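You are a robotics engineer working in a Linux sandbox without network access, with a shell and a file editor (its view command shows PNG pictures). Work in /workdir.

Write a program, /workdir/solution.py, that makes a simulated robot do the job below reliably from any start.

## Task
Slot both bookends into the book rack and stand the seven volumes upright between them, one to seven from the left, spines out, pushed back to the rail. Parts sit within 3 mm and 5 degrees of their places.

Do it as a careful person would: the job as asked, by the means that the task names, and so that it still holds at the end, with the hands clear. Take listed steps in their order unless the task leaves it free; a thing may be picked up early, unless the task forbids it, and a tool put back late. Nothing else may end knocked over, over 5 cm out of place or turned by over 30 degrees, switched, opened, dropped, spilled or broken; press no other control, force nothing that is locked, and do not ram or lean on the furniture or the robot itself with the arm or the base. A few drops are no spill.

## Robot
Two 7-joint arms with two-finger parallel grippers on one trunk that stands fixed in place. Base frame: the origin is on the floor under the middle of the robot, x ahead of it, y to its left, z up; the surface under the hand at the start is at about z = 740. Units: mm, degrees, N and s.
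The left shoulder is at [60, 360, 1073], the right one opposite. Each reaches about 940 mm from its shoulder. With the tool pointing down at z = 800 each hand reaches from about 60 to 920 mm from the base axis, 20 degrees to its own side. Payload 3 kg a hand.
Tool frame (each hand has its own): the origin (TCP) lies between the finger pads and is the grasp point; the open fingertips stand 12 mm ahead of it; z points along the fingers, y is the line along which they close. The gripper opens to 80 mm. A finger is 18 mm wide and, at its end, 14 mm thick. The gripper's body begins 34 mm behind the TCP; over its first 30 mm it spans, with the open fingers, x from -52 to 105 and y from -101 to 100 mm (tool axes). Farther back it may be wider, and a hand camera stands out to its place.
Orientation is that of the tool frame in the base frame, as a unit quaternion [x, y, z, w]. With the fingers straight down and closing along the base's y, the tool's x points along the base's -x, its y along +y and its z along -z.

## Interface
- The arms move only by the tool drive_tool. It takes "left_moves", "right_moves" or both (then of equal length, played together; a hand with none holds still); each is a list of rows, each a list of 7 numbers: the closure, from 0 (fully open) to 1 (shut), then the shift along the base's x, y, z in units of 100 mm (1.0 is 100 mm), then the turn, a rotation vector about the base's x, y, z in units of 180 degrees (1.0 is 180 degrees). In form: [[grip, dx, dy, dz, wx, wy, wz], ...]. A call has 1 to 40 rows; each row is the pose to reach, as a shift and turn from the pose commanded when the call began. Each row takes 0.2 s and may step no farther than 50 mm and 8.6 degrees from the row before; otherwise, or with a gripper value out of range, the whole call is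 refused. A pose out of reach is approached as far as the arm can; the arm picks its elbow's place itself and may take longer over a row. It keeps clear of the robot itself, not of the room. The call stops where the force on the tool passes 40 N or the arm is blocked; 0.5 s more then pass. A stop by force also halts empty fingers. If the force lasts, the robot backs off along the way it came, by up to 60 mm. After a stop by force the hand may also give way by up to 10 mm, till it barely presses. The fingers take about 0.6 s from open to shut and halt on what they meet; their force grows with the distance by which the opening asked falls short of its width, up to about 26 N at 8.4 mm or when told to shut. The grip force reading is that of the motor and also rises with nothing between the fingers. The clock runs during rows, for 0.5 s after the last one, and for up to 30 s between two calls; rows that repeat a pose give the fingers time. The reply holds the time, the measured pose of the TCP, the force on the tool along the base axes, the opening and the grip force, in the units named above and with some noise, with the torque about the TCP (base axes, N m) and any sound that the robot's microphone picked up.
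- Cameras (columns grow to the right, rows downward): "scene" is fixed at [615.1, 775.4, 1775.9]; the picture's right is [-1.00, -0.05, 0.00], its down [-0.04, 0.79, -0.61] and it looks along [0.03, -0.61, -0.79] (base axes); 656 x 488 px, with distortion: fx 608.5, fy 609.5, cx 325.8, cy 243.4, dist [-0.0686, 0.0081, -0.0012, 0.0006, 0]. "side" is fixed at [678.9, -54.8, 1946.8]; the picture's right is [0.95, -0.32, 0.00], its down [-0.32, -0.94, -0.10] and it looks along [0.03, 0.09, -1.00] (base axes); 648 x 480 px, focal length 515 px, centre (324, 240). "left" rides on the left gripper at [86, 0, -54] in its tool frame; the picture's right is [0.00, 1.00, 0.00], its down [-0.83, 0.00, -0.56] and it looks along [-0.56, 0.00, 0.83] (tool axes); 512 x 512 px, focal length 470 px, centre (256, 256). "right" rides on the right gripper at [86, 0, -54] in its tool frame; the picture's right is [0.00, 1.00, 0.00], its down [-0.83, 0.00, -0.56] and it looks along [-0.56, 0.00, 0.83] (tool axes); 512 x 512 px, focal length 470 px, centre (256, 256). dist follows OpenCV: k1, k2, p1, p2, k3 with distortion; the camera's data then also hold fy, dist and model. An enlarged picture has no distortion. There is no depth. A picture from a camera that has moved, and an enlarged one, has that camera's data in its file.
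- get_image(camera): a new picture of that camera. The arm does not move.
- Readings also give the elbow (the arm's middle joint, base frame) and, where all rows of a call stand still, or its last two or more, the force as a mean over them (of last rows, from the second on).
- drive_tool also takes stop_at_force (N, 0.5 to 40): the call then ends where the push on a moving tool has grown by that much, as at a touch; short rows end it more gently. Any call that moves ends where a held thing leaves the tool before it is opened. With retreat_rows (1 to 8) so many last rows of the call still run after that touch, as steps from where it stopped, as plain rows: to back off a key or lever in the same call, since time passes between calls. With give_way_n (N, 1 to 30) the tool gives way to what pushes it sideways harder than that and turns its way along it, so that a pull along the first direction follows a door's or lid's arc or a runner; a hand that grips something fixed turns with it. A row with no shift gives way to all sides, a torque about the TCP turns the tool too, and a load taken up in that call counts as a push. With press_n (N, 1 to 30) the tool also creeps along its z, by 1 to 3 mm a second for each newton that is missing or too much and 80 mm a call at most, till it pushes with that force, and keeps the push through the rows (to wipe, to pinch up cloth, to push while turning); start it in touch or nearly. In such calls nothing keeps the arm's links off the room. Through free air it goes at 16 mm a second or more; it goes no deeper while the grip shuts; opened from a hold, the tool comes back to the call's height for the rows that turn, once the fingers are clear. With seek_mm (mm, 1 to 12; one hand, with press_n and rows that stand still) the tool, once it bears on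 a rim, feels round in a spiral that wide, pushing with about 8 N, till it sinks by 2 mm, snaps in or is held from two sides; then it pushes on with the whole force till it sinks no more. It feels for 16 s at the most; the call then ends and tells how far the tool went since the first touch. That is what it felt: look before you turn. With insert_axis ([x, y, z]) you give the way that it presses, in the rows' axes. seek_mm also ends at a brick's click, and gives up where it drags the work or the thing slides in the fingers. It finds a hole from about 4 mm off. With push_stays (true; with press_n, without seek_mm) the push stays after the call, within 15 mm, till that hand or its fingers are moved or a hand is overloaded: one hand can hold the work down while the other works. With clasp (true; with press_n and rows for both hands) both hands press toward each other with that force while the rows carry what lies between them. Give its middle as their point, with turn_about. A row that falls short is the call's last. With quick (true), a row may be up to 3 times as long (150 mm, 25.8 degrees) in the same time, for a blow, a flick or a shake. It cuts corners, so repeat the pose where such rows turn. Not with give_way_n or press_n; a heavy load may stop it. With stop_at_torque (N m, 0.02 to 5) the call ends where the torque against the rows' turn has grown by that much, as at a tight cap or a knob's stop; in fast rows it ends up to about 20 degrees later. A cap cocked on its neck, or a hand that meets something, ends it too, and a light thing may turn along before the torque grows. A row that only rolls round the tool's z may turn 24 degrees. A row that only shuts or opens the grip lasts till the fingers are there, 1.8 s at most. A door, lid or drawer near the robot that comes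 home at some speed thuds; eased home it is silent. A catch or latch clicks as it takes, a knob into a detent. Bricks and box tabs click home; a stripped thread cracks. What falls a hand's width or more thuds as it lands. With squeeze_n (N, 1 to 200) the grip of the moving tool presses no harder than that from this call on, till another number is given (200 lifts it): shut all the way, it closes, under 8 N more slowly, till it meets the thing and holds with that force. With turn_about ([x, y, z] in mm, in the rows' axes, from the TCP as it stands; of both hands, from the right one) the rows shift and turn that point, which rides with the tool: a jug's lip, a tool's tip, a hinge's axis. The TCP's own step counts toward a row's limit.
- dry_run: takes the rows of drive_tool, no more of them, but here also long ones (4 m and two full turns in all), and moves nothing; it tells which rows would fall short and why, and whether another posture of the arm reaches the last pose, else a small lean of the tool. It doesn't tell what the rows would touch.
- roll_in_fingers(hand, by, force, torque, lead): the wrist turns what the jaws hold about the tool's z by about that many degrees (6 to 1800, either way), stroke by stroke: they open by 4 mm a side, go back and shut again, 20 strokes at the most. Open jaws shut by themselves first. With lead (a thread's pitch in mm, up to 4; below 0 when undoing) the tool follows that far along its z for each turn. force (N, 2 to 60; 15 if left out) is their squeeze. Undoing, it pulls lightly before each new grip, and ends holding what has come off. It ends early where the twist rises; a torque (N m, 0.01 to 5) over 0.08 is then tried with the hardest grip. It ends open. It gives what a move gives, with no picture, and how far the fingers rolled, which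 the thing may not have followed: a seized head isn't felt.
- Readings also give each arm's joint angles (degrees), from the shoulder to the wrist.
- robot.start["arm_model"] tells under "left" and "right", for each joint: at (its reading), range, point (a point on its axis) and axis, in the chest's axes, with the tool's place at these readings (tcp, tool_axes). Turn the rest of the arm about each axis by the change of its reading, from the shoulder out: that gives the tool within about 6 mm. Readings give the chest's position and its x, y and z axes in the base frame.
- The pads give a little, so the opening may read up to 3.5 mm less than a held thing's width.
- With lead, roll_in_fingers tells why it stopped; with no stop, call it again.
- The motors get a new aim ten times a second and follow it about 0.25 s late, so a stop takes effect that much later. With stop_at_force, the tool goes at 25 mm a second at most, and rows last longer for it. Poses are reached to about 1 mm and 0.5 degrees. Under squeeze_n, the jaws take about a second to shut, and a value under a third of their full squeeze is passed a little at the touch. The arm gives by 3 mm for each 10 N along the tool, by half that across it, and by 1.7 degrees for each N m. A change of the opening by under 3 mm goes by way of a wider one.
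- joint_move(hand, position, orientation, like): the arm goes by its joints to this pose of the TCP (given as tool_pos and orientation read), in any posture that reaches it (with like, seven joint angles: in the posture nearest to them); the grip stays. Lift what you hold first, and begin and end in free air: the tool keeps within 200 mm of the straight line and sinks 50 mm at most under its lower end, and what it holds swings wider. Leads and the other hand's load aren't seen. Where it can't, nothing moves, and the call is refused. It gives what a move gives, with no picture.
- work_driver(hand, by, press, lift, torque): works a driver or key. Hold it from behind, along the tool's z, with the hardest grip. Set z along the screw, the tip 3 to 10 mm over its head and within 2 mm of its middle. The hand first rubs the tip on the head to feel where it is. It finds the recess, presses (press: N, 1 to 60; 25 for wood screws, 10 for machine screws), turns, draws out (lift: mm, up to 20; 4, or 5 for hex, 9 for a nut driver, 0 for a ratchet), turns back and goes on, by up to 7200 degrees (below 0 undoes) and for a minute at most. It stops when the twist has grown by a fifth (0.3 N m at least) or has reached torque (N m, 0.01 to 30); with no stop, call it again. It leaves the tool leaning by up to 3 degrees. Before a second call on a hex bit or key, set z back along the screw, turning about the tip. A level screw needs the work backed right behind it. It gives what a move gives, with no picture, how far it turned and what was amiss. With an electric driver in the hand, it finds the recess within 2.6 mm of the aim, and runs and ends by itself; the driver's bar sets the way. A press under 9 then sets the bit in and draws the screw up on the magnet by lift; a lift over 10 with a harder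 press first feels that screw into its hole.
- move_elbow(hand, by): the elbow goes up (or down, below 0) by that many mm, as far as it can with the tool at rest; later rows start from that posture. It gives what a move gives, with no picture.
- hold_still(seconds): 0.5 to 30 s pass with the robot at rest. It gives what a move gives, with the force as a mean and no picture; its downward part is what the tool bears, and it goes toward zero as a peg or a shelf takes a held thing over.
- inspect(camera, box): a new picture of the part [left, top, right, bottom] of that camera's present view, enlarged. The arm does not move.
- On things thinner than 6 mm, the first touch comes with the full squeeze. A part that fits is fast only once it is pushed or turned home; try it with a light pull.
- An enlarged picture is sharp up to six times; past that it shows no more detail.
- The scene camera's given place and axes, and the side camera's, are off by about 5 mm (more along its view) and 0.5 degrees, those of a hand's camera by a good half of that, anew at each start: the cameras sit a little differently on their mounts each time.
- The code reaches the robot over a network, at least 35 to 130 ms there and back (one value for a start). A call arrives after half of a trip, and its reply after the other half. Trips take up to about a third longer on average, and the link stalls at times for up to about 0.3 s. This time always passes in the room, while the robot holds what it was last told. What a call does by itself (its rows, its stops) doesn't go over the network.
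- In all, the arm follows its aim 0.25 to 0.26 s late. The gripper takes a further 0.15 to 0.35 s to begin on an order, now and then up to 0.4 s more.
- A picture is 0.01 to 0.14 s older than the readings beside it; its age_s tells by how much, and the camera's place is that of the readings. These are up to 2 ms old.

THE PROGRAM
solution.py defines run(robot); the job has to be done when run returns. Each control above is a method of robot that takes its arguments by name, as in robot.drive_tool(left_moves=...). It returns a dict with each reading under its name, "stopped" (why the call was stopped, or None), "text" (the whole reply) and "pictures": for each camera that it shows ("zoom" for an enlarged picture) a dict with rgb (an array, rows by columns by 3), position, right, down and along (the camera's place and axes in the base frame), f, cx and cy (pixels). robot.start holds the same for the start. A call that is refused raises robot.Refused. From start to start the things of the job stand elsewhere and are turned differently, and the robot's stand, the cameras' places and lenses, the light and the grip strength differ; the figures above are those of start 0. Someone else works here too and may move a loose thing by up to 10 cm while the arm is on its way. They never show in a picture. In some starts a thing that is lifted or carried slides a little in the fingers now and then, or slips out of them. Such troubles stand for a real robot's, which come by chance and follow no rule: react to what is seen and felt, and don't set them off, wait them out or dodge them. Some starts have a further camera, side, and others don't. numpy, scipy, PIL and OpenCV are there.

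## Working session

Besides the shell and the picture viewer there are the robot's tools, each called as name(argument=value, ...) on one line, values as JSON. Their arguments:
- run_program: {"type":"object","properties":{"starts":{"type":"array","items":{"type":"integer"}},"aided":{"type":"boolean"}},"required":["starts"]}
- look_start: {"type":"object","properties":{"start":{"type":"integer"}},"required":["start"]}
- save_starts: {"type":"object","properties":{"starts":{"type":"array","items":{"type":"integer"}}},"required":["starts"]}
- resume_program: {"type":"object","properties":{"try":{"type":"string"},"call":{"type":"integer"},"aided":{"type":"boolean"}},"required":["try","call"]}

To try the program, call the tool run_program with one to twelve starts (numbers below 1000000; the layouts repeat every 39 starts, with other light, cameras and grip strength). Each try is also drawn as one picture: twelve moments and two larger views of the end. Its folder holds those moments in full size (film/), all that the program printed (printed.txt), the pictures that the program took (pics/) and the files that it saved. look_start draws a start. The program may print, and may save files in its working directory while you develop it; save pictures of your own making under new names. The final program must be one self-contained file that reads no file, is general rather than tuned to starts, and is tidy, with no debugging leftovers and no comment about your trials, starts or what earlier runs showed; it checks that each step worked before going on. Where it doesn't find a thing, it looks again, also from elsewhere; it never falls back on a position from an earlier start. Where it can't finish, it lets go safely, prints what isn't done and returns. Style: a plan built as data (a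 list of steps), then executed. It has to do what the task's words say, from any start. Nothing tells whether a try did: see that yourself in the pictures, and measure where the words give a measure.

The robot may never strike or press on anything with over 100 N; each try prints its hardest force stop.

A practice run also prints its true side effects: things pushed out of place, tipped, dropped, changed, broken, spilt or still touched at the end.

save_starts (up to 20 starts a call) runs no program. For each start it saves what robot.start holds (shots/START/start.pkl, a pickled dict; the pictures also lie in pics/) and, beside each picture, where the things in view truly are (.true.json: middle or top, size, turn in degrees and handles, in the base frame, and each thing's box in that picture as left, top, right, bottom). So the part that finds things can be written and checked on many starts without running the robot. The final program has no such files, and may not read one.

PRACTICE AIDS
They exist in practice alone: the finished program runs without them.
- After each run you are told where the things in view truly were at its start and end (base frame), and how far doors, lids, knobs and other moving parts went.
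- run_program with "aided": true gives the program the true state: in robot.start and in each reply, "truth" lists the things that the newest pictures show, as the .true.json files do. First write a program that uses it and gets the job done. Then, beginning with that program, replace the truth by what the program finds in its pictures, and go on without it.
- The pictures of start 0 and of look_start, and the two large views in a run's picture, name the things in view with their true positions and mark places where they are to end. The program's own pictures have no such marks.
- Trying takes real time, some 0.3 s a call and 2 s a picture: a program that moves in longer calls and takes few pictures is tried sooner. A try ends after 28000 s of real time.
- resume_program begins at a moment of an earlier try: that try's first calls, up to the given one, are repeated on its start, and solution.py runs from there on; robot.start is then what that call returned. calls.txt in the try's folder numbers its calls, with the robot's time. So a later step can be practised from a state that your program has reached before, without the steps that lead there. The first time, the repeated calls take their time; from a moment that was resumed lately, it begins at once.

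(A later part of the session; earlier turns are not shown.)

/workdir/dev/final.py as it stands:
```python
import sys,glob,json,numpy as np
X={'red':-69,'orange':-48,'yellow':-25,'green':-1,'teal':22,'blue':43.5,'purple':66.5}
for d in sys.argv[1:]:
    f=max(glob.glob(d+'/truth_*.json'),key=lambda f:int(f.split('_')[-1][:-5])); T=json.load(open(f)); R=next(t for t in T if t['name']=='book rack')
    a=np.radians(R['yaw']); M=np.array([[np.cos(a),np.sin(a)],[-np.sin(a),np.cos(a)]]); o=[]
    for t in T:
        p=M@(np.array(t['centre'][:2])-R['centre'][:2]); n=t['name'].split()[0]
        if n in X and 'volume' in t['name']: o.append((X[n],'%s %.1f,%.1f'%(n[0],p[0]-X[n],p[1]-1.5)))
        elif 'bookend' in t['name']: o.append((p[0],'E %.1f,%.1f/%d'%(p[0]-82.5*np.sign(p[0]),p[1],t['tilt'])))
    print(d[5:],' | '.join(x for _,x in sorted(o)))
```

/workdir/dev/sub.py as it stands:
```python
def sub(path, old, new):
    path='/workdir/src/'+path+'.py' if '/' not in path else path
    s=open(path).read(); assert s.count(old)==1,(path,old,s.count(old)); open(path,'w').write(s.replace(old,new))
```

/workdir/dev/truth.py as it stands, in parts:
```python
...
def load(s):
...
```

run_program(starts=[84,92,98,108,112,89,102,85,95,87,93,82], aided=true)

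```text
start 84: the program ran to its end; ended at 1496 s after 717 calls; force stops 0; side effects: none; picture: runs/020_start84/film.png
truly, at the start (base frame, mm): book rack middle [825.0, 20.0, 774.0], turned -1.0 degrees; slot-in bookend middle [686.0, 316.0, 830.0], turned -79.0 degrees; teal volume middle [695.0, 266.0, 800.0], turned -79.0 degrees; orange volume middle [705.0, 218.0, 800.0], turned -79.0 degrees; purple volume middle [714.0, 170.0, 800.0], turned -79.0 degrees; yellow volume middle [678.0, -109.0, 800.0], turned -100.0 degrees; blue volume middle [670.0, -157.0, 800.0], turned -100.0 degrees; red volume middle [662.0, -206.0, 800.0], turned -100.0 degrees; green volume middle [654.0, -254.0, 800.0], turned -100.0 degrees; slot-in bookend middle [646.0, -304.0, 830.0], turned -100.0 degrees; long book holder middle [662.0, -206.0, 755.0], turned -100.0 degrees
truly, at the end (base frame, mm): book rack middle [560.0, 60.0, 774.0], turned -80.0 degrees; slot-in bookend middle [545.0, 143.0, 830.0], turned -80.0 degrees; teal volume middle [564.0, 39.0, 843.0], turned -81.0 degrees; orange volume middle [553.0, 108.0, 843.0], turned -81.0 degrees; purple volume middle [572.0, -5.0, 843.0], turned -80.0 degrees; yellow volume middle [557.0, 85.0, 843.0], turned -80.0 degrees; blue volume middle [568.0, 18.0, 843.0], turned -81.0 degrees; red volume middle [549.0, 130.0, 843.0], turned -81.0 degrees; green volume middle [561.0, 62.0, 843.0], turned -81.0 degrees; slot-in bookend middle [574.0, -22.0, 830.0], turned -80.0 degrees
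truly, parts that move: open book front half turns from 0 (shut) to 190 (open) degrees: 200.8 at the start, 200.8 to 200.8 on the way, 200.8 at the end; open book front binding turns from -3 (shut) to 46 (open) degrees: 40.6 at the start, 40.6 to 40.6 on the way, 40.6 at the end; workbook cover turns from 0 (shut) to 175 (open) degrees: -0 at the start, -0 to -0 on the way, -0 at the end; open book back binding turns from -3 (shut) to 46 (open) degrees: 40.6 at the start, 40.6 to 40.6 on the way, 40.6 at the end; essay book cover turns from 0 (shut) to 175 (open) degrees: -0 at the start, -0 to -0 on the way, -0 at the end; bookkeeping textbook cover turns from 0 (shut) to 175 (open) degrees: -0 at the start, -0 to -0 on the way, -0 at the end
Done.

start 92: the program crashed; ended at 542 s after 238 calls; force stops 0; side effects: none; picture: runs/020_start92/film.png
truly, at the start (base frame, mm): book rack middle [871.0, -127.0, 774.0], turned -91.0 degrees; slot-in bookend middle [689.0, 137.0, 830.0], turned -106.0 degrees; teal volume middle [675.0, 88.0, 800.0], turned -106.0 degrees; orange volume middle [662.0, 40.0, 800.0], turned -106.0 degrees; purple volume middle [648.0, -7.0, 800.0], turned -106.0 degrees; yellow volume middle [660.0, -295.0, 800.0], turned -78.0 degrees; blue volume middle [671.0, -343.0, 800.0], turned -78.0 degrees; red volume middle [682.0, -391.0, 800.0], turned -78.0 degrees; green volume middle [692.0, -439.0, 800.0], turned -78.0 degrees; slot-in bookend middle [703.0, -489.0, 830.0], turned -78.0 degrees; small book holder middle [668.0, 64.0, 755.0], turned -106.0 degrees
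truly, at the end (base frame, mm): book rack middle [663.0, -138.0, 774.0], turned -166.0 degrees; slot-in bookend middle [689.0, 137.0, 830.0], turned -106.0 degrees; teal volume middle [675.0, 88.0, 800.0], turned -106.0 degrees; orange volume middle [662.0, 41.0, 800.0], turned -106.0 degrees; purple volume middle [648.0, -7.0, 800.0], turned -106.0 degrees; yellow volume middle [602.0, -309.0, 800.0], turned -77.0 degrees; blue volume middle [671.0, -343.0, 800.0], turned -77.0 degrees; red volume middle [682.0, -391.0, 800.0], turned -78.0 degrees; green volume middle [692.0, -439.0, 800.0], turned -78.0 degrees; slot-in bookend middle [703.0, -489.0, 830.0], turned -78.0 degrees; long book holder middle [682.0, -391.0, 755.0], turned -78.0 degrees; book card middle [850.0, -405.0, 740.0]; small book holder middle [668.0, 64.0, 755.0], turned -106.0 degrees; book card middle [960.0, -395.0, 740.0]; ink pad middle [880.0, -550.0, 748.0], turned -90.0 degrees
truly, parts that move: open book front half turns from 0 (shut) to 190 (open) degrees: 200.8 at the start, 200.8 to 200.8 on the way, 200.8 at the end; teal textbook cover turns from 0 (shut) to 175 (open) degrees: -0 at the start, -0 to -0 on the way, -0 at the end; workbook cover turns from 0 (shut) to 175 (open) degrees: -0 at the start, -0 to -0 on the way, -0 at the end; open book front binding turns from -3 (shut) to 46 (open) degrees: 40.6 at the start, 40.6 to 40.6 on the way, 40.6 at the end; essay book cover turns from 0 (shut) to 175 (open) degrees: -0 at the start, -0 to -0 on the way, -0 at the end; psychology book cover turns from 0 (shut) to 175 (open) degrees: -0 at the start, -0 to -0 on the way, -0 at the end; bookkeeping textbook cover turns from 0 (shut) to 175 (open) degrees: -0 at the start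, -0 to -0 on the way, -0 at the end
make way for the hands: volume 7 is not where it was
Traceback (most recent call last):
  File "solution.py", line 1548, in run
    plain_run(Spy(robot))
    ~~~~~~~~~^^^^^^^^^^^^
  File "solution.py", line 1477, in run
    trouble = attempt(job, *step)
  File "solution.py", line 1465, in attempt
    return action(job, *arguments)
  File "solution.py", line 1147, in slide_volumes
    if -20 <= offset_needed(self.stored[number], self.rack[None])[0] <= 6:
                            ~~~~~~~~~~~^^^^^^^^
KeyError: 7

start 98: the program ran to its end; ended at 1247 s after 590 calls; force stops 0; side effects: none; picture: runs/020_start98/film.png
truly, at the start (base frame, mm): book rack middle [808.0, -58.0, 774.0], turned -84.0 degrees; slot-in bookend middle [723.0, 267.0, 830.0], turned -87.0 degrees; teal volume middle [725.0, 216.0, 800.0], turned -87.0 degrees; orange volume middle [728.0, 167.0, 800.0], turned -87.0 degrees; purple volume middle [730.0, 118.0, 800.0], turned -87.0 degrees; yellow volume middle [694.0, -249.0, 800.0], turned -109.0 degrees; blue volume middle [679.0, -296.0, 800.0], turned -109.0 degrees; red volume middle [663.0, -342.0, 800.0], turned -109.0 degrees; green volume middle [647.0, -388.0, 800.0], turned -109.0 degrees; slot-in bookend middle [631.0, -437.0, 830.0], turned -109.0 degrees; small book holder middle [727.0, 191.0, 755.0], turned -87.0 degrees
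truly, at the end (base frame, mm): book rack middle [720.0, -56.0, 774.0], turned -110.0 degrees; slot-in bookend middle [748.0, 22.0, 830.0], turned -110.0 degrees; teal volume middle [713.0, -77.0, 843.0], turned -110.0 degrees; orange volume middle [738.0, -10.0, 843.0], turned -110.0 degrees; purple volume middle [698.0, -119.0, 843.0], turned -110.0 degrees; yellow volume middle [730.0, -33.0, 843.0], turned -110.0 degrees; blue volume middle [706.0, -97.0, 843.0], turned -110.0 degrees; red volume middle [745.0, 9.0, 843.0], turned -110.0 degrees; green volume middle [721.0, -55.0, 843.0], turned -110.0 degrees; slot-in bookend middle [690.0, -134.0, 830.0], turned -110.0 degrees; long book holder middle [663.0, -342.0, 755.0], turned -109.0 degrees
truly, parts that move: open book front half turns from 0 (shut) to 190 (open) degrees: 200.8 at the start, 200.8 to 200.8 on the way, 200.8 at the end; workbook cover turns from 0 (shut) to 175 (open) degrees: -0 at the start, -0 to -0 on the way, -0 at the end; open book front binding turns from -3 (shut) to 46 (open) degrees: 40.6 at the start, 40.6 to 40.6 on the way, 40.6 at the end; teal textbook cover turns from 0 (shut) to 175 (open) degrees: -0 at the start, -0 to -0 on the way, -0 at the end; essay book cover turns from 0 (shut) to 175 (open) degrees: -0 at the start, -0 to -0 on the way, -0 at the end; psychology book cover turns from 0 (shut) to 175 (open) degrees: -0 at the start, -0 to -0 on the way, -0 at the end; bookkeeping textbook cover turns from 0 (shut) to 175 (open) degrees: -0 at the start, -0 to -0 on the way, -0 at the end
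Done.

start 108: the program ran to its end; ended at 1157 s after 511 calls; force stops 0; side effects: none; picture: runs/020_start108/film.png
truly, at the start (base frame, mm): book rack middle [712.0, -32.0, 774.0], turned -5.0 degrees; slot-in bookend middle [692.0, 258.0, 830.0], turned -111.0 degrees; teal volume middle [674.0, 210.0, 800.0], turned -111.0 degrees; orange volume middle [657.0, 164.0, 800.0], turned -111.0 degrees; purple volume middle [639.0, 118.0, 800.0], turned -111.0 degrees; yellow volume middle [629.0, -220.0, 800.0], turned -86.0 degrees; blue volume middle [632.0, -269.0, 800.0], turned -86.0 degrees; red volume middle [636.0, -318.0, 800.0], turned -86.0 degrees; green volume middle [639.0, -367.0, 800.0], turned -86.0 degrees; slot-in bookend middle [642.0, -418.0, 830.0], turned -86.0 degrees; long book holder middle [636.0, -318.0, 755.0], turned -86.0 degrees; small book holder middle [665.0, 187.0, 755.0], turned -111.0 degrees; book card middle [850.0, -355.0, 740.0]
truly, at the end (base frame, mm): book rack middle [691.0, -60.0, 774.0], turned -95.0 degrees; slot-in bookend middle [698.0, 24.0, 830.0], turned -95.0 degrees; teal volume middle [690.0, -82.0, 843.0], turned -95.0 degrees; orange volume middle [696.0, -12.0, 843.0], turned -95.0 degrees; purple volume middle [686.0, -126.0, 843.0], turned -95.0 degrees; yellow volume middle [694.0, -35.0, 843.0], turned -95.0 degrees; blue volume middle [688.0, -103.0, 843.0], turned -95.0 degrees; red volume middle [698.0, 10.0, 843.0], turned -95.0 degrees; green volume middle [692.0, -59.0, 843.0], turned -95.0 degrees; slot-in bookend middle [683.0, -142.0, 830.0], turned -95.0 degrees; long book holder middle [635.0, -318.0, 755.0], turned -86.0 degrees
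truly, parts that move: open book front half turns from 0 (shut) to 190 (open) degrees: 200.8 at the start, 200.8 to 200.8 on the way, 200.8 at the end; open book front binding turns from -3 (shut) to 46 (open) degrees: 40.6 at the start, 40.6 to 40.6 on the way, 40.6 at the end; workbook cover turns from 0 (shut) to 175 (open) degrees: -0 at the start, -0 to -0 on the way, -0 at the end; open book back binding turns from -3 (shut) to 46 (open) degrees: 40.6 at the start, 40.6 to 40.6 on the way, 40.6 at the end; bookkeeping textbook cover turns from 0 (shut) to 175 (open) degrees: -0 at the start, -0 to -0 on the way, -0 at the end; essay book cover turns from 0 (shut) to 175 (open) degrees: -0 at the start, -0 to -0 on the way, -0 at the end; psychology book cover turns from 0 (shut) to 175 (open) degrees: -0 at the start, -0 to -0 on the way, -0 at the end
Done.

start 112: the program ran to its end; ended at 486 s after 263 calls; force stops 0; side effects: set bookend right on the floor; picture: runs/020_start112/film.png
truly, at the start (base frame, mm): book rack middle [834.0, 25.0, 774.0], turned -80.0 degrees; slot-in bookend middle [755.0, 370.0, 830.0], turned -91.0 degrees; teal volume middle [755.0, 319.0, 800.0], turned -91.0 degrees; orange volume middle [754.0, 270.0, 800.0], turned -91.0 degrees; purple volume middle [753.0, 221.0, 800.0], turned -91.0 degrees; yellow volume middle [734.0, -192.0, 800.0], turned -94.0 degrees; blue volume middle [731.0, -241.0, 800.0], turned -94.0 degrees; red volume middle [728.0, -290.0, 800.0], turned -94.0 degrees; green volume middle [725.0, -339.0, 800.0], turned -94.0 degrees; slot-in bookend middle [722.0, -390.0, 830.0], turned -94.0 degrees; small book holder middle [754.0, 295.0, 755.0], turned -91.0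 degrees; long book holder middle [728.0, -290.0, 755.0], turned -94.0 degrees
truly, at the end (base frame, mm): book rack middle [702.0, 21.0, 774.0], turned -90.0 degrees; slot-in bookend middle [702.0, 104.0, 830.0], turned -90.0 degrees; teal volume middle [755.0, 319.0, 800.0], turned -91.0 degrees; orange volume middle [754.0, 270.0, 800.0], turned -91.0 degrees; purple volume middle [753.0, 221.0, 800.0], turned -91.0 degrees; yellow volume middle [734.0, -192.0, 800.0], turned -94.0 degrees; blue volume middle [731.0, -241.0, 800.0], turned -94.0 degrees; red volume middle [728.0, -290.0, 800.0], turned -94.0 degrees; green volume middle [725.0, -339.0, 800.0], turned -94.0 degrees; slot-in bookend middle [78.0, 322.0, 1.0], turned 20.0 degrees
truly, parts that move: open book front half turns from 0 (shut) to 190 (open) degrees: 200.8 at the start, 200.8 to 200.8 on the way, 200.8 at the end; open book front binding turns from -3 (shut) to 46 (open) degrees: 40.6 at the start, 40.6 to 40.6 on the way, 40.6 at the end; workbook cover turns from 0 (shut) to 175 (open) degrees: -0 at the start, -0 to -0 on the way, -0 at the end; open book back binding turns from -3 (shut) to 46 (open) degrees: 40.6 at the start, 40.6 to 40.6 on the way, 40.6 at the end; psychology book cover turns from 0 (shut) to 175 (open) degrees: -0 at the start, -0 to -0 on the way, -0 at the end; dictionary cover turns from 0 (shut) to 175 (open) degrees: -0 at the start, -0 to -0 on the way, -0 at the end; bookkeeping textbook cover turns from 0 (shut) to 175 (open) degrees: -0 at the start, -0 to -0 on the way, -0 at the end
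slot the right bookend: the right hand was stopped: stopped in row 15 (right hand): the held thing left the tool; the commanded pose is now the measured one
slot the right bookend: the bookend on the right is not to be seen
slot the right bookend: the bookend on the right is not to be seen
Not done: slot the right bookend, stand volume 1, stand volume 2, stand volume 3, stand volume 4, stand volume 5, stand volume 6, stand volume 7, close up the left end of the row, close up the right end of the row, check the row, take the hands away

start 89: the program ran to its end; ended at 1279 s after 609 calls; force stops 0; side effects: none; picture: runs/020_start89/film.png
truly, at the start (base frame, mm): book rack middle [813.0, -41.0, 774.0], turned 152.0 degrees; slot-in bookend middle [766.0, 286.0, 830.0], turned -89.0 degrees; teal volume middle [767.0, 235.0, 800.0], turned -89.0 degrees; orange volume middle [768.0, 186.0, 800.0], turned -89.0 degrees; purple volume middle [768.0, 137.0, 800.0], turned -89.0 degrees; yellow volume middle [789.0, -279.0, 800.0], turned -89.0 degrees; blue volume middle [789.0, -328.0, 800.0], turned -89.0 degrees; red volume middle [790.0, -377.0, 800.0], turned -89.0 degrees; green volume middle [790.0, -426.0, 800.0], turned -89.0 degrees; slot-in bookend middle [791.0, -477.0, 830.0], turned -89.0 degrees; long book holder middle [790.0, -377.0, 755.0], turned -89.0 degrees
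truly, at the end (base frame, mm): book rack middle [681.0, -56.0, 774.0], turned -90.0 degrees; slot-in bookend middle [680.0, 26.0, 830.0], turned -90.0 degrees; teal volume middle [682.0, -79.0, 843.0], turned -90.0 degrees; orange volume middle [682.0, -8.0, 843.0], turned -90.0 degrees; purple volume middle [683.0, -124.0, 843.0], turned -90.0 degrees; yellow volume middle [682.0, -32.0, 843.0], turned -90.0 degrees; blue volume middle [683.0, -101.0, 843.0], turned -90.0 degrees; red volume middle [682.0, 13.0, 843.0], turned -90.0 degrees; green volume middle [682.0, -56.0, 843.0], turned -90.0 degrees; slot-in bookend middle [681.0, -139.0, 830.0], turned -90.0 degrees
Done.

start 102: the program ran to its end; ended at 1187 s after 572 calls; force stops 0; side effects: none; picture: runs/020_start102/film.png
truly, at the start (base frame, mm): book rack middle [805.0, -54.0, 774.0], turned -124.0 degrees; slot-in bookend middle [682.0, 288.0, 830.0], turned -92.0 degrees; teal volume middle [680.0, 238.0, 800.0], turned -92.0 degrees; orange volume middle [679.0, 189.0, 800.0], turned -92.0 degrees; purple volume middle [677.0, 140.0, 800.0], turned -92.0 degrees; yellow volume middle [676.0, -274.0, 800.0], turned -82.0 degrees; blue volume middle [683.0, -322.0, 800.0], turned -82.0 degrees; red volume middle [690.0, -371.0, 800.0], turned -82.0 degrees; green volume middle [697.0, -420.0, 800.0], turned -82.0 degrees; slot-in bookend middle [704.0, -470.0, 830.0], turned -82.0 degrees; small book holder middle [680.0, 213.0, 755.0], turned -92.0 degrees
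truly, at the end (base frame, mm): book rack middle [695.0, -80.0, 774.0], turned -157.0 degrees; slot-in bookend middle [617.0, -113.0, 830.0], turned -157.0 degrees; teal volume middle [676.0, -89.0, 843.0], turned -157.0 degrees; orange volume middle [740.0, -62.0, 843.0], turned -157.0 degrees; purple volume middle [635.0, -107.0, 843.0], turned -157.0 degrees; yellow volume middle [719.0, -71.0, 843.0], turned -157.0 degrees; blue volume middle [656.0, -98.0, 843.0], turned -157.0 degrees; red volume middle [759.0, -53.0, 843.0], turned -157.0 degrees; green volume middle [697.0, -80.0, 843.0], turned -157.0 degrees; slot-in bookend middle [772.0, -46.0, 830.0], turned -157.0 degrees
truly, parts that move: open book front half turns from 0 (shut) to 190 (open) degrees: 200.8 at the start, 200.8 to 200.8 on the way, 200.8 at the end; workbook cover turns from 0 (shut) to 175 (open) degrees: -0 at the start, -0 to -0 on the way, -0 at the end; open book front binding turns from -3 (shut) to 46 (open) degrees: 40.6 at the start, 40.6 to 40.6 on the way, 40.6 at the end; open book back binding turns from -3 (shut) to 46 (open) degrees: 40.6 at the start, 40.6 to 40.6 on the way, 40.6 at the end; essay book cover turns from 0 (shut) to 175 (open) degrees: -0 at the start, -0 to -0 on the way, -0 at the end; psychology book cover turns from 0 (shut) to 175 (open) degrees: -0 at the start, -0 to -0 on the way, -0 at the end; bookkeeping textbook cover turns from 0 (shut) to 175 (open) degrees: -0 at the start, -0 to -0 on the way, -0 at the end
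close up the left end of the row: the right hand does not reach [ 790.  -10. 1075.]
close up the left end of the row: the right hand does not reach [ 790.  -11. 1075.]
close up the left end of the row: the right hand does not reach [ 790.  -11. 1075.]
Not done: close up the left end of the row, close up the right end of the row, check the row, take the hands away

start 85: the program ran to its end; ended at 1058 s after 489 calls; force stops 0; side effects: none; picture: runs/020_start85/film.png
truly, at the start (base frame, mm): book rack middle [757.0, 9.0, 774.0], turned -92.0 degrees; slot-in bookend middle [681.0, 330.0, 830.0], turned -87.0 degrees; teal volume middle [684.0, 279.0, 800.0], turned -87.0 degrees; orange volume middle [687.0, 230.0, 800.0], turned -87.0 degrees; purple volume middle [689.0, 181.0, 800.0], turned -87.0 degrees; yellow volume middle [592.0, -199.0, 800.0], turned -81.0 degrees; blue volume middle [600.0, -247.0, 800.0], turned -81.0 degrees; red volume middle [608.0, -295.0, 800.0], turned -81.0 degrees; green volume middle [616.0, -344.0, 800.0], turned -81.0 degrees; slot-in bookend middle [624.0, -394.0, 830.0], turned -81.0 degrees; small book holder middle [685.0, 254.0, 755.0], turned -87.0 degrees; long book holder middle [608.0, -295.0, 755.0], turned -81.0 degrees; book card middle [800.0, -305.0, 740.0]; ink pad middle [830.0, -450.0, 748.0], turned -90.0 degrees; book card middle [910.0, -295.0, 740.0]; rubber stamp middle [800.0, -550.0, 779.0], turned -82.0 degrees
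truly, at the end (base frame, mm): book rack middle [757.0, 9.0, 774.0], turned -92.0 degrees; slot-in bookend middle [759.0, 92.0, 830.0], turned -92.0 degrees; teal volume middle [757.0, -13.0, 843.0], turned -91.0 degrees; orange volume middle [759.0, 58.0, 843.0], turned -91.0 degrees; purple volume middle [756.0, -58.0, 843.0], turned -92.0 degrees; yellow volume middle [758.0, 35.0, 843.0], turned -91.0 degrees; blue volume middle [756.0, -34.0, 843.0], turned -91.0 degrees; red volume middle [759.0, 79.0, 843.0], turned -91.0 degrees; green volume middle [757.0, 11.0, 843.0], turned -91.0 degrees; slot-in bookend middle [754.0, -75.0, 830.0], turned -92.0 degrees; long book holder middle [608.0, -295.0, 755.0], turned -81.0 degrees
truly, parts that move: open book front half turns from 0 (shut) to 190 (open) degrees: 200.8 at the start, 200.8 to 200.8 on the way, 200.8 at the end; workbook cover turns from 0 (shut) to 175 (open) degrees: -0 at the start, -0 to -0 on the way, -0 at the end; open book front binding turns from -3 (shut) to 46 (open) degrees: 40.6 at the start, 40.6 to 40.6 on the way, 40.6 at the end; essay book cover turns from 0 (shut) to 175 (open) degrees: -0 at the start, -0 to -0 on the way, -0 at the end; psychology book cover turns from 0 (shut) to 175 (open) degrees: -0 at the start, -0 to -0 on the way, -0 at the end; geography book cover turns from 0 (shut) to 175 (open) degrees: -0 at the start, -0 to -0 on the way, -0 at the end; open book back binding turns from -3 (shut) to 46 (open) degrees: 40.6 at the start, 40.6 to 40.6 on the way, 40.6 at the end; bookkeeping textbook cover turns from 0 (shut) to 175 (open) degrees: -0 at the start, -0 to -0 on the way, -0 at the end
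Done.

start 95: the program ran to its end; ended at 1113 s after 500 calls; force stops 0; side effects: none; picture: runs/020_start95/film.png
truly, at the start (base frame, mm): book rack middle [435.0, -12.0, 774.0], turned -3.0 degrees; slot-in bookend middle [562.0, 308.0, 830.0], turned -120.0 degrees; teal volume middle [537.0, 264.0, 800.0], turned -120.0 degrees; orange volume middle [513.0, 221.0, 800.0], turned -120.0 degrees; purple volume middle [489.0, 178.0, 800.0], turned -120.0 degrees; yellow volume middle [348.0, -206.0, 800.0], turned -98.0 degrees; blue volume middle [342.0, -255.0, 800.0], turned -98.0 degrees; red volume middle [336.0, -303.0, 800.0], turned -98.0 degrees; green volume middle [329.0, -352.0, 800.0], turned -98.0 degrees; slot-in bookend middle [322.0, -402.0, 830.0], turned -98.0 degrees; small book holder middle [525.0, 242.0, 755.0], turned -120.0 degrees; open book front half middle [868.0, 149.0, 850.0], turned to 200.8 degrees (shut 0.0, open 190.0); workbook cover middle [857.0, 161.0, 797.0], turned to -0.0 degrees (shut 0.0, open 175.0); teal textbook cover middle [884.0, 238.0, 833.0], turned to -0.0 degrees (shut 0.0, open 175.0); book card middle [660.0, -295.0, 740.0]; teal textbook middle [879.0, 229.0, 816.0], turned 102.0 degrees
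truly, at the end (base frame, mm): book rack middle [441.0, -22.0, 774.0], turned -85.0 degrees; slot-in bookend middle [433.0, 61.0, 830.0], turned -85.0 degrees; teal volume middle [443.0, -43.0, 843.0], turned -85.0 degrees; orange volume middle [437.0, 27.0, 843.0], turned -85.0 degrees; purple volume middle [447.0, -89.0, 843.0], turned -85.0 degrees; yellow volume middle [439.0, 3.0, 843.0], turned -85.0 degrees; blue volume middle [445.0, -65.0, 843.0], turned -85.0 degrees; red volume middle [435.0, 47.0, 843.0], turned -85.0 degrees; green volume middle [441.0, -21.0, 843.0], turned -85.0 degrees; slot-in bookend middle [447.0, -104.0, 830.0], turned -85.0 degrees; long book holder middle [335.0, -303.0, 755.0], turned -98.0 degrees; rubber stamp middle [550.0, -550.0, 779.0], turned -82.0 degrees; ink pad middle [580.0, -450.0, 748.0], turned -90.0 degrees; book card middle [550.0, -305.0, 740.0]; small book holder middle [525.0, 242.0, 755.0], turned -119.0 degrees
truly, parts that move: open book front half turns from 0 (shut) to 190 (open) degrees: 200.8 at the start, 200.8 to 200.8 on the way, 200.8 at the end; workbook cover turns from 0 (shut) to 175 (open) degrees: -0 at the start, -0 to -0 on the way, -0 at the end; teal textbook cover turns from 0 (shut) to 175 (open) degrees: -0 at the start, -0 to -0 on the way, -0 at the end; bookkeeping textbook cover turns from 0 (shut) to 175 (open) degrees: -0 at the start, -0 to -0 on the way, -0 at the end; essay book cover turns from 0 (shut) to 175 (open) degrees: -0 at the start, -0 to -0 on the way, -0 at the end; psychology book cover turns from 0 (shut) to 175 (open) degrees: -0 at the start, -0 to -0 on the way, -0 at the end; open book back binding turns from -3 (shut) to 46 (open) degrees: 40.6 at the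 start, 40.6 to 40.6 on the way, 40.6 at the end; open book front binding turns from -3 (shut) to 46 (open) degrees: 40.6 at the start, 40.6 to 40.6 on the way, 40.6 at the end
Done.

start 87: the program ran to its end; ended at 1091 s after 502 calls; force stops 0; side effects: none; picture: runs/020_start87/film.png
truly, at the start (base frame, mm): book rack middle [616.0, 15.0, 774.0], turned 135.0 degrees; slot-in bookend middle [545.0, 380.0, 830.0], turned -89.0 degrees; teal volume middle [546.0, 329.0, 800.0], turned -89.0 degrees; orange volume middle [547.0, 280.0, 800.0], turned -89.0 degrees; purple volume middle [548.0, 231.0, 800.0], turned -89.0 degrees; yellow volume middle [502.0, -185.0, 800.0], turned -82.0 degrees; blue volume middle [508.0, -233.0, 800.0], turned -82.0 degrees; red volume middle [515.0, -282.0, 800.0], turned -82.0 degrees; green volume middle [521.0, -331.0, 800.0], turned -82.0 degrees; slot-in bookend middle [528.0, -381.0, 830.0], turned -82.0 degrees; small book holder middle [546.0, 304.0, 755.0], turned -89.0 degrees; long book holder middle [515.0, -282.0, 755.0], turned -82.0 degrees; book card middle [700.0, -255.0, 740.0]; ink pad middle [730.0, -400.0, 748.0], turned -90.0 degrees; book card middle [810.0, -245.0, 740.0]; rubber stamp middle [700.0, -500.0, 779.0], turned -82.0 degrees
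truly, at the end (base frame, mm): book rack middle [621.0, 14.0, 774.0], turned -90.0 degrees; slot-in bookend middle [620.0, 97.0, 830.0], turned -90.0 degrees; teal volume middle [622.0, -7.0, 843.0], turned -89.0 degrees; orange volume middle [621.0, 64.0, 843.0], turned -90.0 degrees; purple volume middle [622.0, -52.0, 843.0], turned -90.0 degrees; yellow volume middle [621.0, 41.0, 843.0], turned -90.0 degrees; blue volume middle [622.0, -29.0, 843.0], turned -89.0 degrees; red volume middle [621.0, 84.0, 843.0], turned -90.0 degrees; green volume middle [622.0, 15.0, 843.0], turned -89.0 degrees; slot-in bookend middle [621.0, -67.0, 830.0], turned -90.0 degrees; long book holder middle [515.0, -282.0, 755.0], turned -82.0 degrees; small book holder middle [546.0, 304.0, 755.0], turned -89.0 degrees
truly, parts that move: open book front half turns from 0 (shut) to 190 (open) degrees: 200.8 at the start, 200.8 to 200.8 on the way, 200.8 at the end; essay book cover turns from 0 (shut) to 175 (open) degrees: -0 at the start, -0 to -0 on the way, -0 at the end; bookkeeping textbook cover turns from 0 (shut) to 175 (open) degrees: -0 at the start, -0 to -0 on the way, -0 at the end; psychology book cover turns from 0 (shut) to 175 (open) degrees: -0 at the start, -0 to -0 on the way, -0 at the end; open book front binding turns from -3 (shut) to 46 (open) degrees: 40.6 at the start, 40.6 to 40.6 on the way, 40.6 at the end; workbook cover turns from 0 (shut) to 175 (open) degrees: -0 at the start, -0 to -0 on the way, -0 at the end
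Done.

start 93: the program ran to its end; ended at 1100 s after 495 calls; force stops 0; side effects: none; picture: runs/020_start93/film.png
truly, at the start (base frame, mm): book rack middle [657.0, -50.0, 774.0], turned -177.0 degrees; slot-in bookend middle [527.0, 265.0, 830.0], turned -85.0 degrees; teal volume middle [532.0, 214.0, 800.0], turned -85.0 degrees; orange volume middle [536.0, 165.0, 800.0], turned -85.0 degrees; purple volume middle [540.0, 116.0, 800.0], turned -85.0 degrees; yellow volume middle [602.0, -271.0, 800.0], turned -113.0 degrees; blue volume middle [582.0, -316.0, 800.0], turned -113.0 degrees; red volume middle [563.0, -361.0, 800.0], turned -113.0 degrees; green volume middle [544.0, -406.0, 800.0], turned -113.0 degrees; slot-in bookend middle [523.0, -452.0, 830.0], turned -113.0 degrees; long book holder middle [563.0, -361.0, 755.0], turned -113.0 degrees; small book holder middle [534.0, 190.0, 755.0], turned -85.0 degrees; book card middle [750.0, -355.0, 740.0]; ink pad middle [780.0, -500.0, 748.0], turned -90.0 degrees; book card middle [860.0, -345.0, 740.0]
truly, at the end (base frame, mm): book rack middle [660.0, -51.0, 774.0], turned -90.0 degrees; slot-in bookend middle [659.0, 32.0, 830.0], turned -90.0 degrees; teal volume middle [661.0, -73.0, 843.0], turned -89.0 degrees; orange volume middle [661.0, -3.0, 843.0], turned -90.0 degrees; purple volume middle [661.0, -117.0, 843.0], turned -90.0 degrees; yellow volume middle [661.0, -26.0, 843.0], turned -90.0 degrees; blue volume middle [661.0, -94.0, 843.0], turned -90.0 degrees; red volume middle [660.0, 18.0, 843.0], turned -90.0 degrees; green volume middle [661.0, -50.0, 843.0], turned -90.0 degrees; slot-in bookend middle [660.0, -135.0, 830.0], turned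 -90.0 degrees; long book holder middle [563.0, -361.0, 755.0], turned -113.0 degrees; small book holder middle [534.0, 189.0, 755.0], turned -85.0 degrees
truly, parts that move: essay book cover turns from 0 (shut) to 175 (open) degrees: -0 at the start, -0 to -0 on the way, -0 at the end; bookkeeping textbook cover turns from 0 (shut) to 175 (open) degrees: -0 at the start, -0 to -0 on the way, -0 at the end; psychology book cover turns from 0 (shut) to 175 (open) degrees: -0 at the start, -0 to -0 on the way, -0 at the end; open book front binding turns from -3 (shut) to 46 (open) degrees: 40.6 at the start, 40.6 to 40.6 on the way, 40.6 at the end; open book front half turns from 0 (shut) to 190 (open) degrees: 200.8 at the start, 200.8 to 200.8 on the way, 200.8 at the end; workbook cover turns from 0 (shut) to 175 (open) degrees: -0 at the start, -0 to -0 on the way, -0 at the end
Done.

start 82: the program ran to its end; ended at 1166 s after 561 calls; force stops 0; side effects: none; picture: runs/020_start82/film.png
truly, at the start (base frame, mm): book rack middle [805.0, 61.0, 774.0], turned -174.0 degrees; slot-in bookend middle [680.0, 389.0, 830.0], turned -89.0 degrees; teal volume middle [681.0, 338.0, 800.0], turned -89.0 degrees; orange volume middle [681.0, 289.0, 800.0], turned -89.0 degrees; purple volume middle [682.0, 240.0, 800.0], turned -89.0 degrees; yellow volume middle [666.0, -201.0, 800.0], turned -84.0 degrees; blue volume middle [671.0, -250.0, 800.0], turned -84.0 degrees; red volume middle [677.0, -299.0, 800.0], turned -84.0 degrees; green volume middle [682.0, -348.0, 800.0], turned -84.0 degrees; slot-in bookend middle [688.0, -398.0, 830.0], turned -84.0 degrees; small book holder middle [681.0, 314.0, 755.0], turned -89.0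 degrees; long book holder middle [677.0, -299.0, 755.0], turned -84.0 degrees
truly, at the end (base frame, mm): book rack middle [661.0, 38.0, 774.0], turned -95.0 degrees; slot-in bookend middle [667.0, 121.0, 830.0], turned -95.0 degrees; teal volume middle [660.0, 18.0, 843.0], turned -95.0 degrees; orange volume middle [666.0, 87.0, 843.0], turned -95.0 degrees; purple volume middle [656.0, -30.0, 843.0], turned -95.0 degrees; yellow volume middle [664.0, 64.0, 843.0], turned -95.0 degrees; blue volume middle [658.0, -4.0, 843.0], turned -95.0 degrees; red volume middle [667.0, 108.0, 843.0], turned -95.0 degrees; green volume middle [662.0, 40.0, 843.0], turned -95.0 degrees; slot-in bookend middle [653.0, -44.0, 830.0], turned -95.0 degrees
truly, parts that move: open book front half turns from 0 (shut) to 190 (open) degrees: 200.8 at the start, 200.8 to 200.8 on the way, 200.8 at the end; workbook cover turns from 0 (shut) to 175 (open) degrees: -0 at the start, -0 to -0 on the way, -0 at the end; open book front binding turns from -3 (shut) to 46 (open) degrees: 40.6 at the start, 40.6 to 40.6 on the way, 40.6 at the end; open book back binding turns from -3 (shut) to 46 (open) degrees: 40.6 at the start, 40.6 to 40.6 on the way, 40.6 at the end; essay book cover turns from 0 (shut) to 175 (open) degrees: -0 at the start, -0 to -0 on the way, -0 at the end; bookkeeping textbook cover turns from 0 (shut) to 175 (open) degrees: -0 at the start, -0 to -0 on the way, -0 at the end
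Done.
```

```bash
cd /workdir && cp solution.py dev/sol_020.py
python dev/final.py runs/020_start{84,98,108,89,102,85,95,87,93,82}; grep -n "left the tool" -B7 runs/020_start112/replies.txt | cut -c1-170; grep -h "hold\|tip " runs/020_*/log.txt | awk '{s=$0; gsub(/[\[\]]/," ",s); n=split(s,a," "); if (a[3]=="hold" && (a[4]<0.88 || a[6]^2+a[7]^2+a[8]^2>25)) print; if (a[3]=="tip" && (a[4]^2>4||a[5]^2>9)) print}' | cut -c1-130; grep -c STUCK /tmp/p1.txt; grep -v " OK " /tmp/p1.txt | cut -c1-200; wc -l /tmp/p1.txt
```

```text
020_start84 E -1.8,-0.4/1 | r -1.8,-0.2 | o -0.5,-0.1 | y -0.1,-0.1 | g -0.8,-0.2 | t -0.6,-1.2 | b -0.7,-0.9 | p -0.4,-1.0 | E 0.7,-0.5/1
020_start98 E -0.4,-0.4/0 | r -0.6,-0.2 | o -1.4,-0.3 | y -0.0,0.0 | g -0.3,-0.9 | t 0.1,-0.9 | b -0.2,-0.6 | p 0.2,-0.6 | E 1.1,-1.5/1
020_start108 E -1.8,-0.3/1 | r -1.3,-0.6 | o -0.3,-0.7 | y -0.2,-0.7 | g -0.1,-0.6 | t 0.0,-0.6 | b -0.4,-0.7 | p -0.3,-0.7 | E -0.1,-0.8/0
020_start89 E 0.5,-1.0/0 | r 0.0,-0.5 | o 0.0,-0.5 | y 1.0,-0.5 | g 1.0,-0.5 | t 1.0,-0.5 | b 1.5,0.5 | p 1.5,0.5 | E 0.5,-0.0/0
020_start102 E -1.7,-1.2/1 | r -0.5,-1.3 | o -0.5,-0.5 | y -0.6,-0.4 | g -0.8,-0.7 | t -1.0,-0.6 | b -0.6,-0.2 | p -0.7,-0.1 | E 2.2,-0.1/2
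020_start85 E -0.5,-0.9/0 | r -1.0,-1.9 | o -1.0,-1.2 | y -1.0,-1.4 | g -1.0,-1.6 | t -0.0,-0.7 | b -0.5,-1.0 | p 0.5,-0.2 | E 1.6,-0.1/1
020_start95 E -0.9,-0.7/0 | r -0.3,-1.5 | o -1.2,-1.2 | y -0.1,-1.3 | g 0.0,-1.4 | t -0.9,-1.3 | b -0.3,-1.3 | p 0.8,-1.4 | E -0.3,-1.2/0
020_start87 E -0.5,-1.0/0 | r -1.0,-1.5 | o -2.0,-1.5 | y -2.0,-1.5 | g 0.0,-0.5 | t -1.0,-0.5 | b -0.5,-0.5 | p -0.5,-0.5 | E -1.5,-0.0/1
020_start93 E -0.5,-1.0/0 | r 0.0,-1.5 | o 0.0,-0.5 | y 0.0,-0.5 | g 0.0,-0.5 | t 0.0,-0.5 | b -0.5,-0.5 | p -0.5,-0.5 | E 1.5,-0.0/1
020_start82 E -0.7,-1.3/0 | r -1.3,-1.6 | o -1.2,-0.8 | y -1.2,-0.8 | g -1.1,-0.7 | t -2.0,-0.8 | b -1.4,-0.8 | p 1.7,-0.6 | E -0.1,-0.8/0
194-194 379.6 drive_tool  ('r', 11, [715.2, -391.4, 1032.1], 'w', 30.1, 0.0, 'F', [-0.6, 1.1, 0.8], 'T', [-0.01, -0.06, -0.01]) 
195-195 381.0 drive_tool  ('r', 4, [715.7, -391.2, 934.8], 'w', 30.1, 0.1, 'F', [0.4, -0.2, 0.4], 'T', [-0.03, 0.0, -0.02]) 
196-196 381.7 drive_tool  ('r', 1, [713.8, -390.2, 934.8], 'w', 30.1, 0.1, 'F', [0.5, 0.9, 0.3], 'T', [0.0, 0.02, -0.01]) 
197-197 387.3 drive_tool  ('r', 25, [713.2, -388.4, 884.3], 'w', 30.1, 0.0, 'F', [0.5, -0.7, 0.0], 'T', [-0.03, -0.02, -0.01]) 
198-198 389.3 drive_tool  ('r', 4, [713.3, -388.2, 884.2], 'w', 1.9, 25.5, 'F', [-0.4, 1.8, -0.2], 'T', [0.21, -0.02, 0.0]) 
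199-199 391.0 drive_tool  ('r', 6, [714.3, -389.4, 924.4], 'w', 1.9, 25.2, 'F', [-0.7, 0.0, -0.8], 'T', [-0.03, 0.03, 0.0]) 
200-200 392.6 drive_tool  ('r', 5, [713.9, -387.5, 1020.3], 'w', 1.9, 24.9, 'F', [-0.3, 1.1, -2.9], 'T', [0.02, 0.01, -0.03]) 
201:201 396.6 drive_tool  ('r', 15, [691.1, -49.1, 1020.4], 'w', 0.2, 19.5, 'F', [-0.1, -0.4, 0.2], 'T', [0.03, -0.02, -0.01]) stopped in row 15 (right hand): the held th
[673 c323]   hold 0.97 [  0.1 -24.1   1.    0. ] 21.00 MISS [-0.2  0.4 -1.9] yaw 0.1 tilt 45
[638 c289]   tip -1.45 4.00 2.00 MISS [ 0.9  2.1 -0.2] yaw -0.4 tilt 0
[313 c150]   hold 0.96 [ -1.9 -21.8   1.1   0.4] 21.70 MISS [ 2.6 -0.3 -3.1] yaw -0.1 tilt 45
[778 c355]   hold 0.96 [  0.7 -27.5   2.6   2.5] 23.70 MISS [ 0.6  0.4 -2.1] yaw 0.2 tilt 47
0
37 /tmp/p1.txt
```

```bash
cd /workdir && for s in 84 92; do grep "move rack\|  down [TF]\|TROUBLE\|^.*measure\|volume 7" runs/020_start$s/log.txt | cut -c1-125 | head -24; echo; done
```

```text
[35 c24] measure 6 [825.   19.9 740.   -1.5] 0.99 MISS [ 0.  -0.1  0. ] yaw -0.5 tilt 0 [-1.2  0.3 -4.  -0.1 -0.   0.2] [-1. 
[83 c47] move rack left tow [-100.    59.1   61. ] [ 0.   0.4 -0.9] [688.9  49.4 740.   14.5]
[131 c53] STOP stopped in row 21 (left hand): the held thing left the tool; the commanded pose is now the measured one
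[131 c53]   down False [703.7  46.7 738.8  12.6] 0.00 [-0.7, 0.1, 0.3] [-0.01, -0.05, 0.03]
[167 c77] measure 6 [741.2  49.3 740.   11.6] 0.99 MISS [0.2 0.3 0. ] yaw -0.4 tilt 0 [-1.1  0.5 -4.5 -0.  -0.   0.1] [-0.2 -
[174 c81] move rack left tow [-100.   61.   55.] [ 0.5  0.  -0.9] [668.4  52.9 740.    6.2]
[222 c87]   down True [672.1  56.2 742.2   6.9] 14.60 [7.9, -0.1, -0.2] [-0.08, -0.23, 0.44]
[251 c107] measure 6 [674.1  56.4 740.    6.7] 1.00 MISS [ 0.1 -0.6  0. ] yaw -0.3 tilt 0 [-1.2  0.7 -4.5 -0.  -0.   0.1] [-0
[259 c112] move rack left tow [-100.   61.   52.] [ 0.  0. -1.] [661.1  57.9 740.    8.9]
[303 c118]   down True [664.4  60.1 740.8   9.3] 14.40 [6.4, -0.4, 0.2] [0.11, -0.1, 0.21]
[337 c144] measure 6 [663.4  60.  740.    9. ] 1.00 MISS [0.4 0.  0. ] yaw 0.0 tilt 0 [-1.2  0.6 -4.3 -0.  -0.   0.1] [-0.4 -
[346 c149] move rack left tow [-55.  61.  55.] [ 0.3  0.  -1. ] [624.   41.2 740.   12.9]
[391 c155]   down True [629.9  45.6 740.8  14.2] 14.50 [6.5, 6.1, 1.1] [-0.07, 0.1, 0.24]
[423 c179] measure 6 [630.4  45.8 740.   14. ] 1.00 MISS [ 0.4 -0.2  0. ] yaw 0.0 tilt 0 [-1.   0.3 -4.2 -0.1 -0.1  0.2] [-1.
[432 c184] move rack left lift [ 0. 61. 55.] [ 0.2  0.  -1. ] [560.  60. 865. -80.]
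[481 c194]   down True [558.2  60.3 741.8 -80.4] 14.40 [2.2, -1.4, -5.5] [0.32, -0.39, 0.09]
[514 c217] measure 6 [559.4  60.4 740.  -80.6] 1.00 MISS [-0.6  0.4  0. ] yaw -0.6 tilt 0 [-2.2  0.2 -4.9 -0.1  0.1  0.2] [ 0
[1313 c619] == stand volume 7
[1336 c636] volume 7 0.00 0.90 [-0.3  0.4  0.1] MISS [ 0.1 -0.2  0.5] yaw 0.0 tilt 90

[53 c34] measure 6 [ 870.3 -126.9  740.   -90.4] 0.99 MISS [-0.7  0.1  0. ] yaw 0.6 tilt 0 [ 2.8  1.2  1.1 -0.2 -0.1  0.1] [ 
[110 c58] move rack right tow [100.   58.4  61. ] [-0.3  0.5 -0.8] [ 821.6 -111.2  740.  -112.1]
[158 c64]   down True [ 825.2 -115.2  742.  -111.9] 24.00 [5.6, -4.2, 8.3] [0.35, 0.53, 0.01]
[201 c90] measure 6 [ 824.2 -115.2  740.  -111. ] 0.99 MISS [-0.8  0.8  0. ] yaw 0.0 tilt 0 [ 2.   1.   1.8 -0.2  0.1  0. ] [
[210 c95] move rack right tow [ 0. 60. 61.] [-0.3  0.2 -0.9] [ 768.4 -118.4  740.  -118.4]
[250 c100]   down True [ 771.1 -119.4  742.2 -119.2] 18.40 [8.0, -0.6, 2.9] [0.44, 0.63, -0.52]
[287 c123] measure 6 [ 772.9 -116.   740.  -121.8] 0.99 MISS [-1.1  1.   0. ] yaw 0.2 tilt 0 [ 1.7  1.4  1.9 -0.1  0.1  0.1] 
[294 c126] move rack right lift [ 0. 61. 55.] [-0.2  0.  -1. ] [ 730.4 -141.9  755.  -157.5]
[349 c133]   down True [ 730.  -141.7  739.9 -157.5] 14.60 [-1.5, -0.5, -8.4] [-0.54, -0.5, -0.09]
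[389 c157] measure 6 [ 731.6 -140.7  740.  -156.9] 0.98 MISS [-0.4  1.3  0. ] yaw 0.1 tilt 0 [ 3.3  1.4  2.3 -0.1 -0.1 -0. ] 
[399 c164] move rack right tow [-100.   60.   61.] [-0.3  0.2 -0.9] [ 660.7 -139.4  740.  -164.1]
[430 c170]   down True [ 663.5 -138.7  741.9 -165.1] 17.80 [9.0, -2.9, 4.0] [0.69, -0.15, -0.43]
[473 c198] measure 6 [ 662.8 -137.1  740.  -165.1] 0.99 MISS [-0.2  0.9  0. ] yaw 0.9 tilt 0 [ 3.5  1.9  2.2 -0.1 -0.1 -0.1] 
[508 c216] volume 7 0 0.66 [-0.9 -0.3  0.1] MISS [0.1 0.8 0.5] yaw 0.6 tilt 90
[508 c216] TROUBLE volume 7 is not where it was
[542 c238] measure 6 [ 662.7 -137.   740.  -165.1] 0.96 MISS [-0.3  1.   0. ] yaw 0.9 tilt 0 [ 3.2  1.5  2.3 -0.1 -0.  -0. ] 
```

```bash
cd /workdir && grep -n "left the tool" -A3 runs/020_start112/replies.txt | cut -c1-60; grep "SOUND\|STOP" runs/020_start112/log.txt runs/018_start83/log.txt | cut -c1-200; python - <<'EOF'
import json,glob
for d,c in (('020_start112',201),('018_start83',119)):
    for f in sorted(glob.glob('runs/%s/truth_*.json'%d),key=lambda f:int(f.split('_')[-1][:-5])):
        k=int(f.split('_')[-1][:-5])
        if c<k<c+16: print(d,k,[(t['centre'],t['tilt']) for t in json.load(open(f)) if 'bookend' in t['name']])
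EOF
sed -n 94,101p runs/019_start101/replies.txt | cut -c1-150; grep -l "hold 0.9. \[ *-\?[0-9.]* -2[0-9]" runs/020_*/log.txt; ls runs/020_start112/pics | grep scene.png
```

```text
201:201 396.6 drive_tool  ('r', 15, [691.1, -49.1, 1020.4], 
202-202 None get_image scene 
203-203 400.1 drive_tool  ('r', 14, [403.0, -429.5, 1099.1],
204-204 401.0 drive_tool  ('r', 2, [399.6, -431.0, 1100.0], 
runs/020_start112/log.txt:[396 c201] SOUND ['heard: thud, thud, thud']
runs/020_start112/log.txt:[396 c201] STOP stopped in row 15 (right hand): the held thing left the tool; the commanded pose is now the measured one
runs/018_start83/log.txt:[264 c119] STOP stopped in row 5 (left hand): the held thing left the tool; the commanded pose is now the measured one
runs/018_start83/log.txt:[265 c121] SOUND ['heard: thud, thud']
020_start112 202 [([702.0, 104.0, 830.0], 0), ([79.0, 321.0, 6.0], 92)]
020_start112 208 [([702.0, 104.0, 830.0], 0), ([78.0, 322.0, 1.0], 90)]
020_start112 211 [([702.0, 104.0, 830.0], 0), ([78.0, 322.0, 1.0], 90)]
020_start112 213 [([702.0, 104.0, 830.0], 0), ([78.0, 322.0, 1.0], 90)]
018_start83 120 [([694.0, 766.0, 83.0], 24), ([711.0, -337.0, 830.0], 1)]
018_start83 126 [([983.0, 868.0, 1.0], 90), ([711.0, -337.0, 830.0], 1)]
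018_start83 129 [([983.0, 868.0, 1.0], 90), ([711.0, -337.0, 830.0], 1)]
018_start83 131 [([983.0, 868.0, 1.0], 90), ([711.0, -337.0, 830.0], 1)]
94 None get_image left 
95 197.8 drive_tool  ('l', 12, [711.8, 95.1, 906.4], 'w', 1.8, 43.3, 'F', [0.2, 0.1, -2.0], 'T', [-0.02, 0.01, 0.0]) stopped in row 11 (left hand): th
96 199.6 drive_tool  ('l', 4, [711.9, 95.1, 906.5], 'w', 7.7, 0.0, 'F', [-0.1, 0.2, 0.3], 'T', [-0.02, 0.01, -0.04]) 
97 200.4 drive_tool  ('l', 1, [713.4, 94.9, 905.7], 'w', 7.7, 0.0, 'F', [1.1, 0.1, -0.3], 'T', [-0.03, 0.05, 0.0]) 
98 202.0 drive_tool  ('l', 4, [712.1, 94.4, 905.6], 'w', 1.9, 43.2, 'F', [-0.7, -0.6, -0.3], 'T', [0.0, 0.03, 0.01]) 
99 203.2 drive_tool  ('l', 3, [712.7, 93.7, 914.8], 'w', 1.9, 42.8, 'F', [-0.2, -0.4, 0.9], 'T', [0.02, 0.02, 0.03]) 
100 None get_image left 
101 204.6 drive_tool  ('l', 3, [713.5, 107.3, 916.2], 'w', 2.0, 42.9, 'F', [-2.2, -3.2, 4.6], 'T', [-0.41, 0.53, 0.09]) 
runs/020_start102/log.txt
runs/020_start93/log.txt
runs/020_start95/log.txt
000_scene.png
006_scene.png
111_scene.png
237_scene.png
271_scene.png
299_scene.png
```

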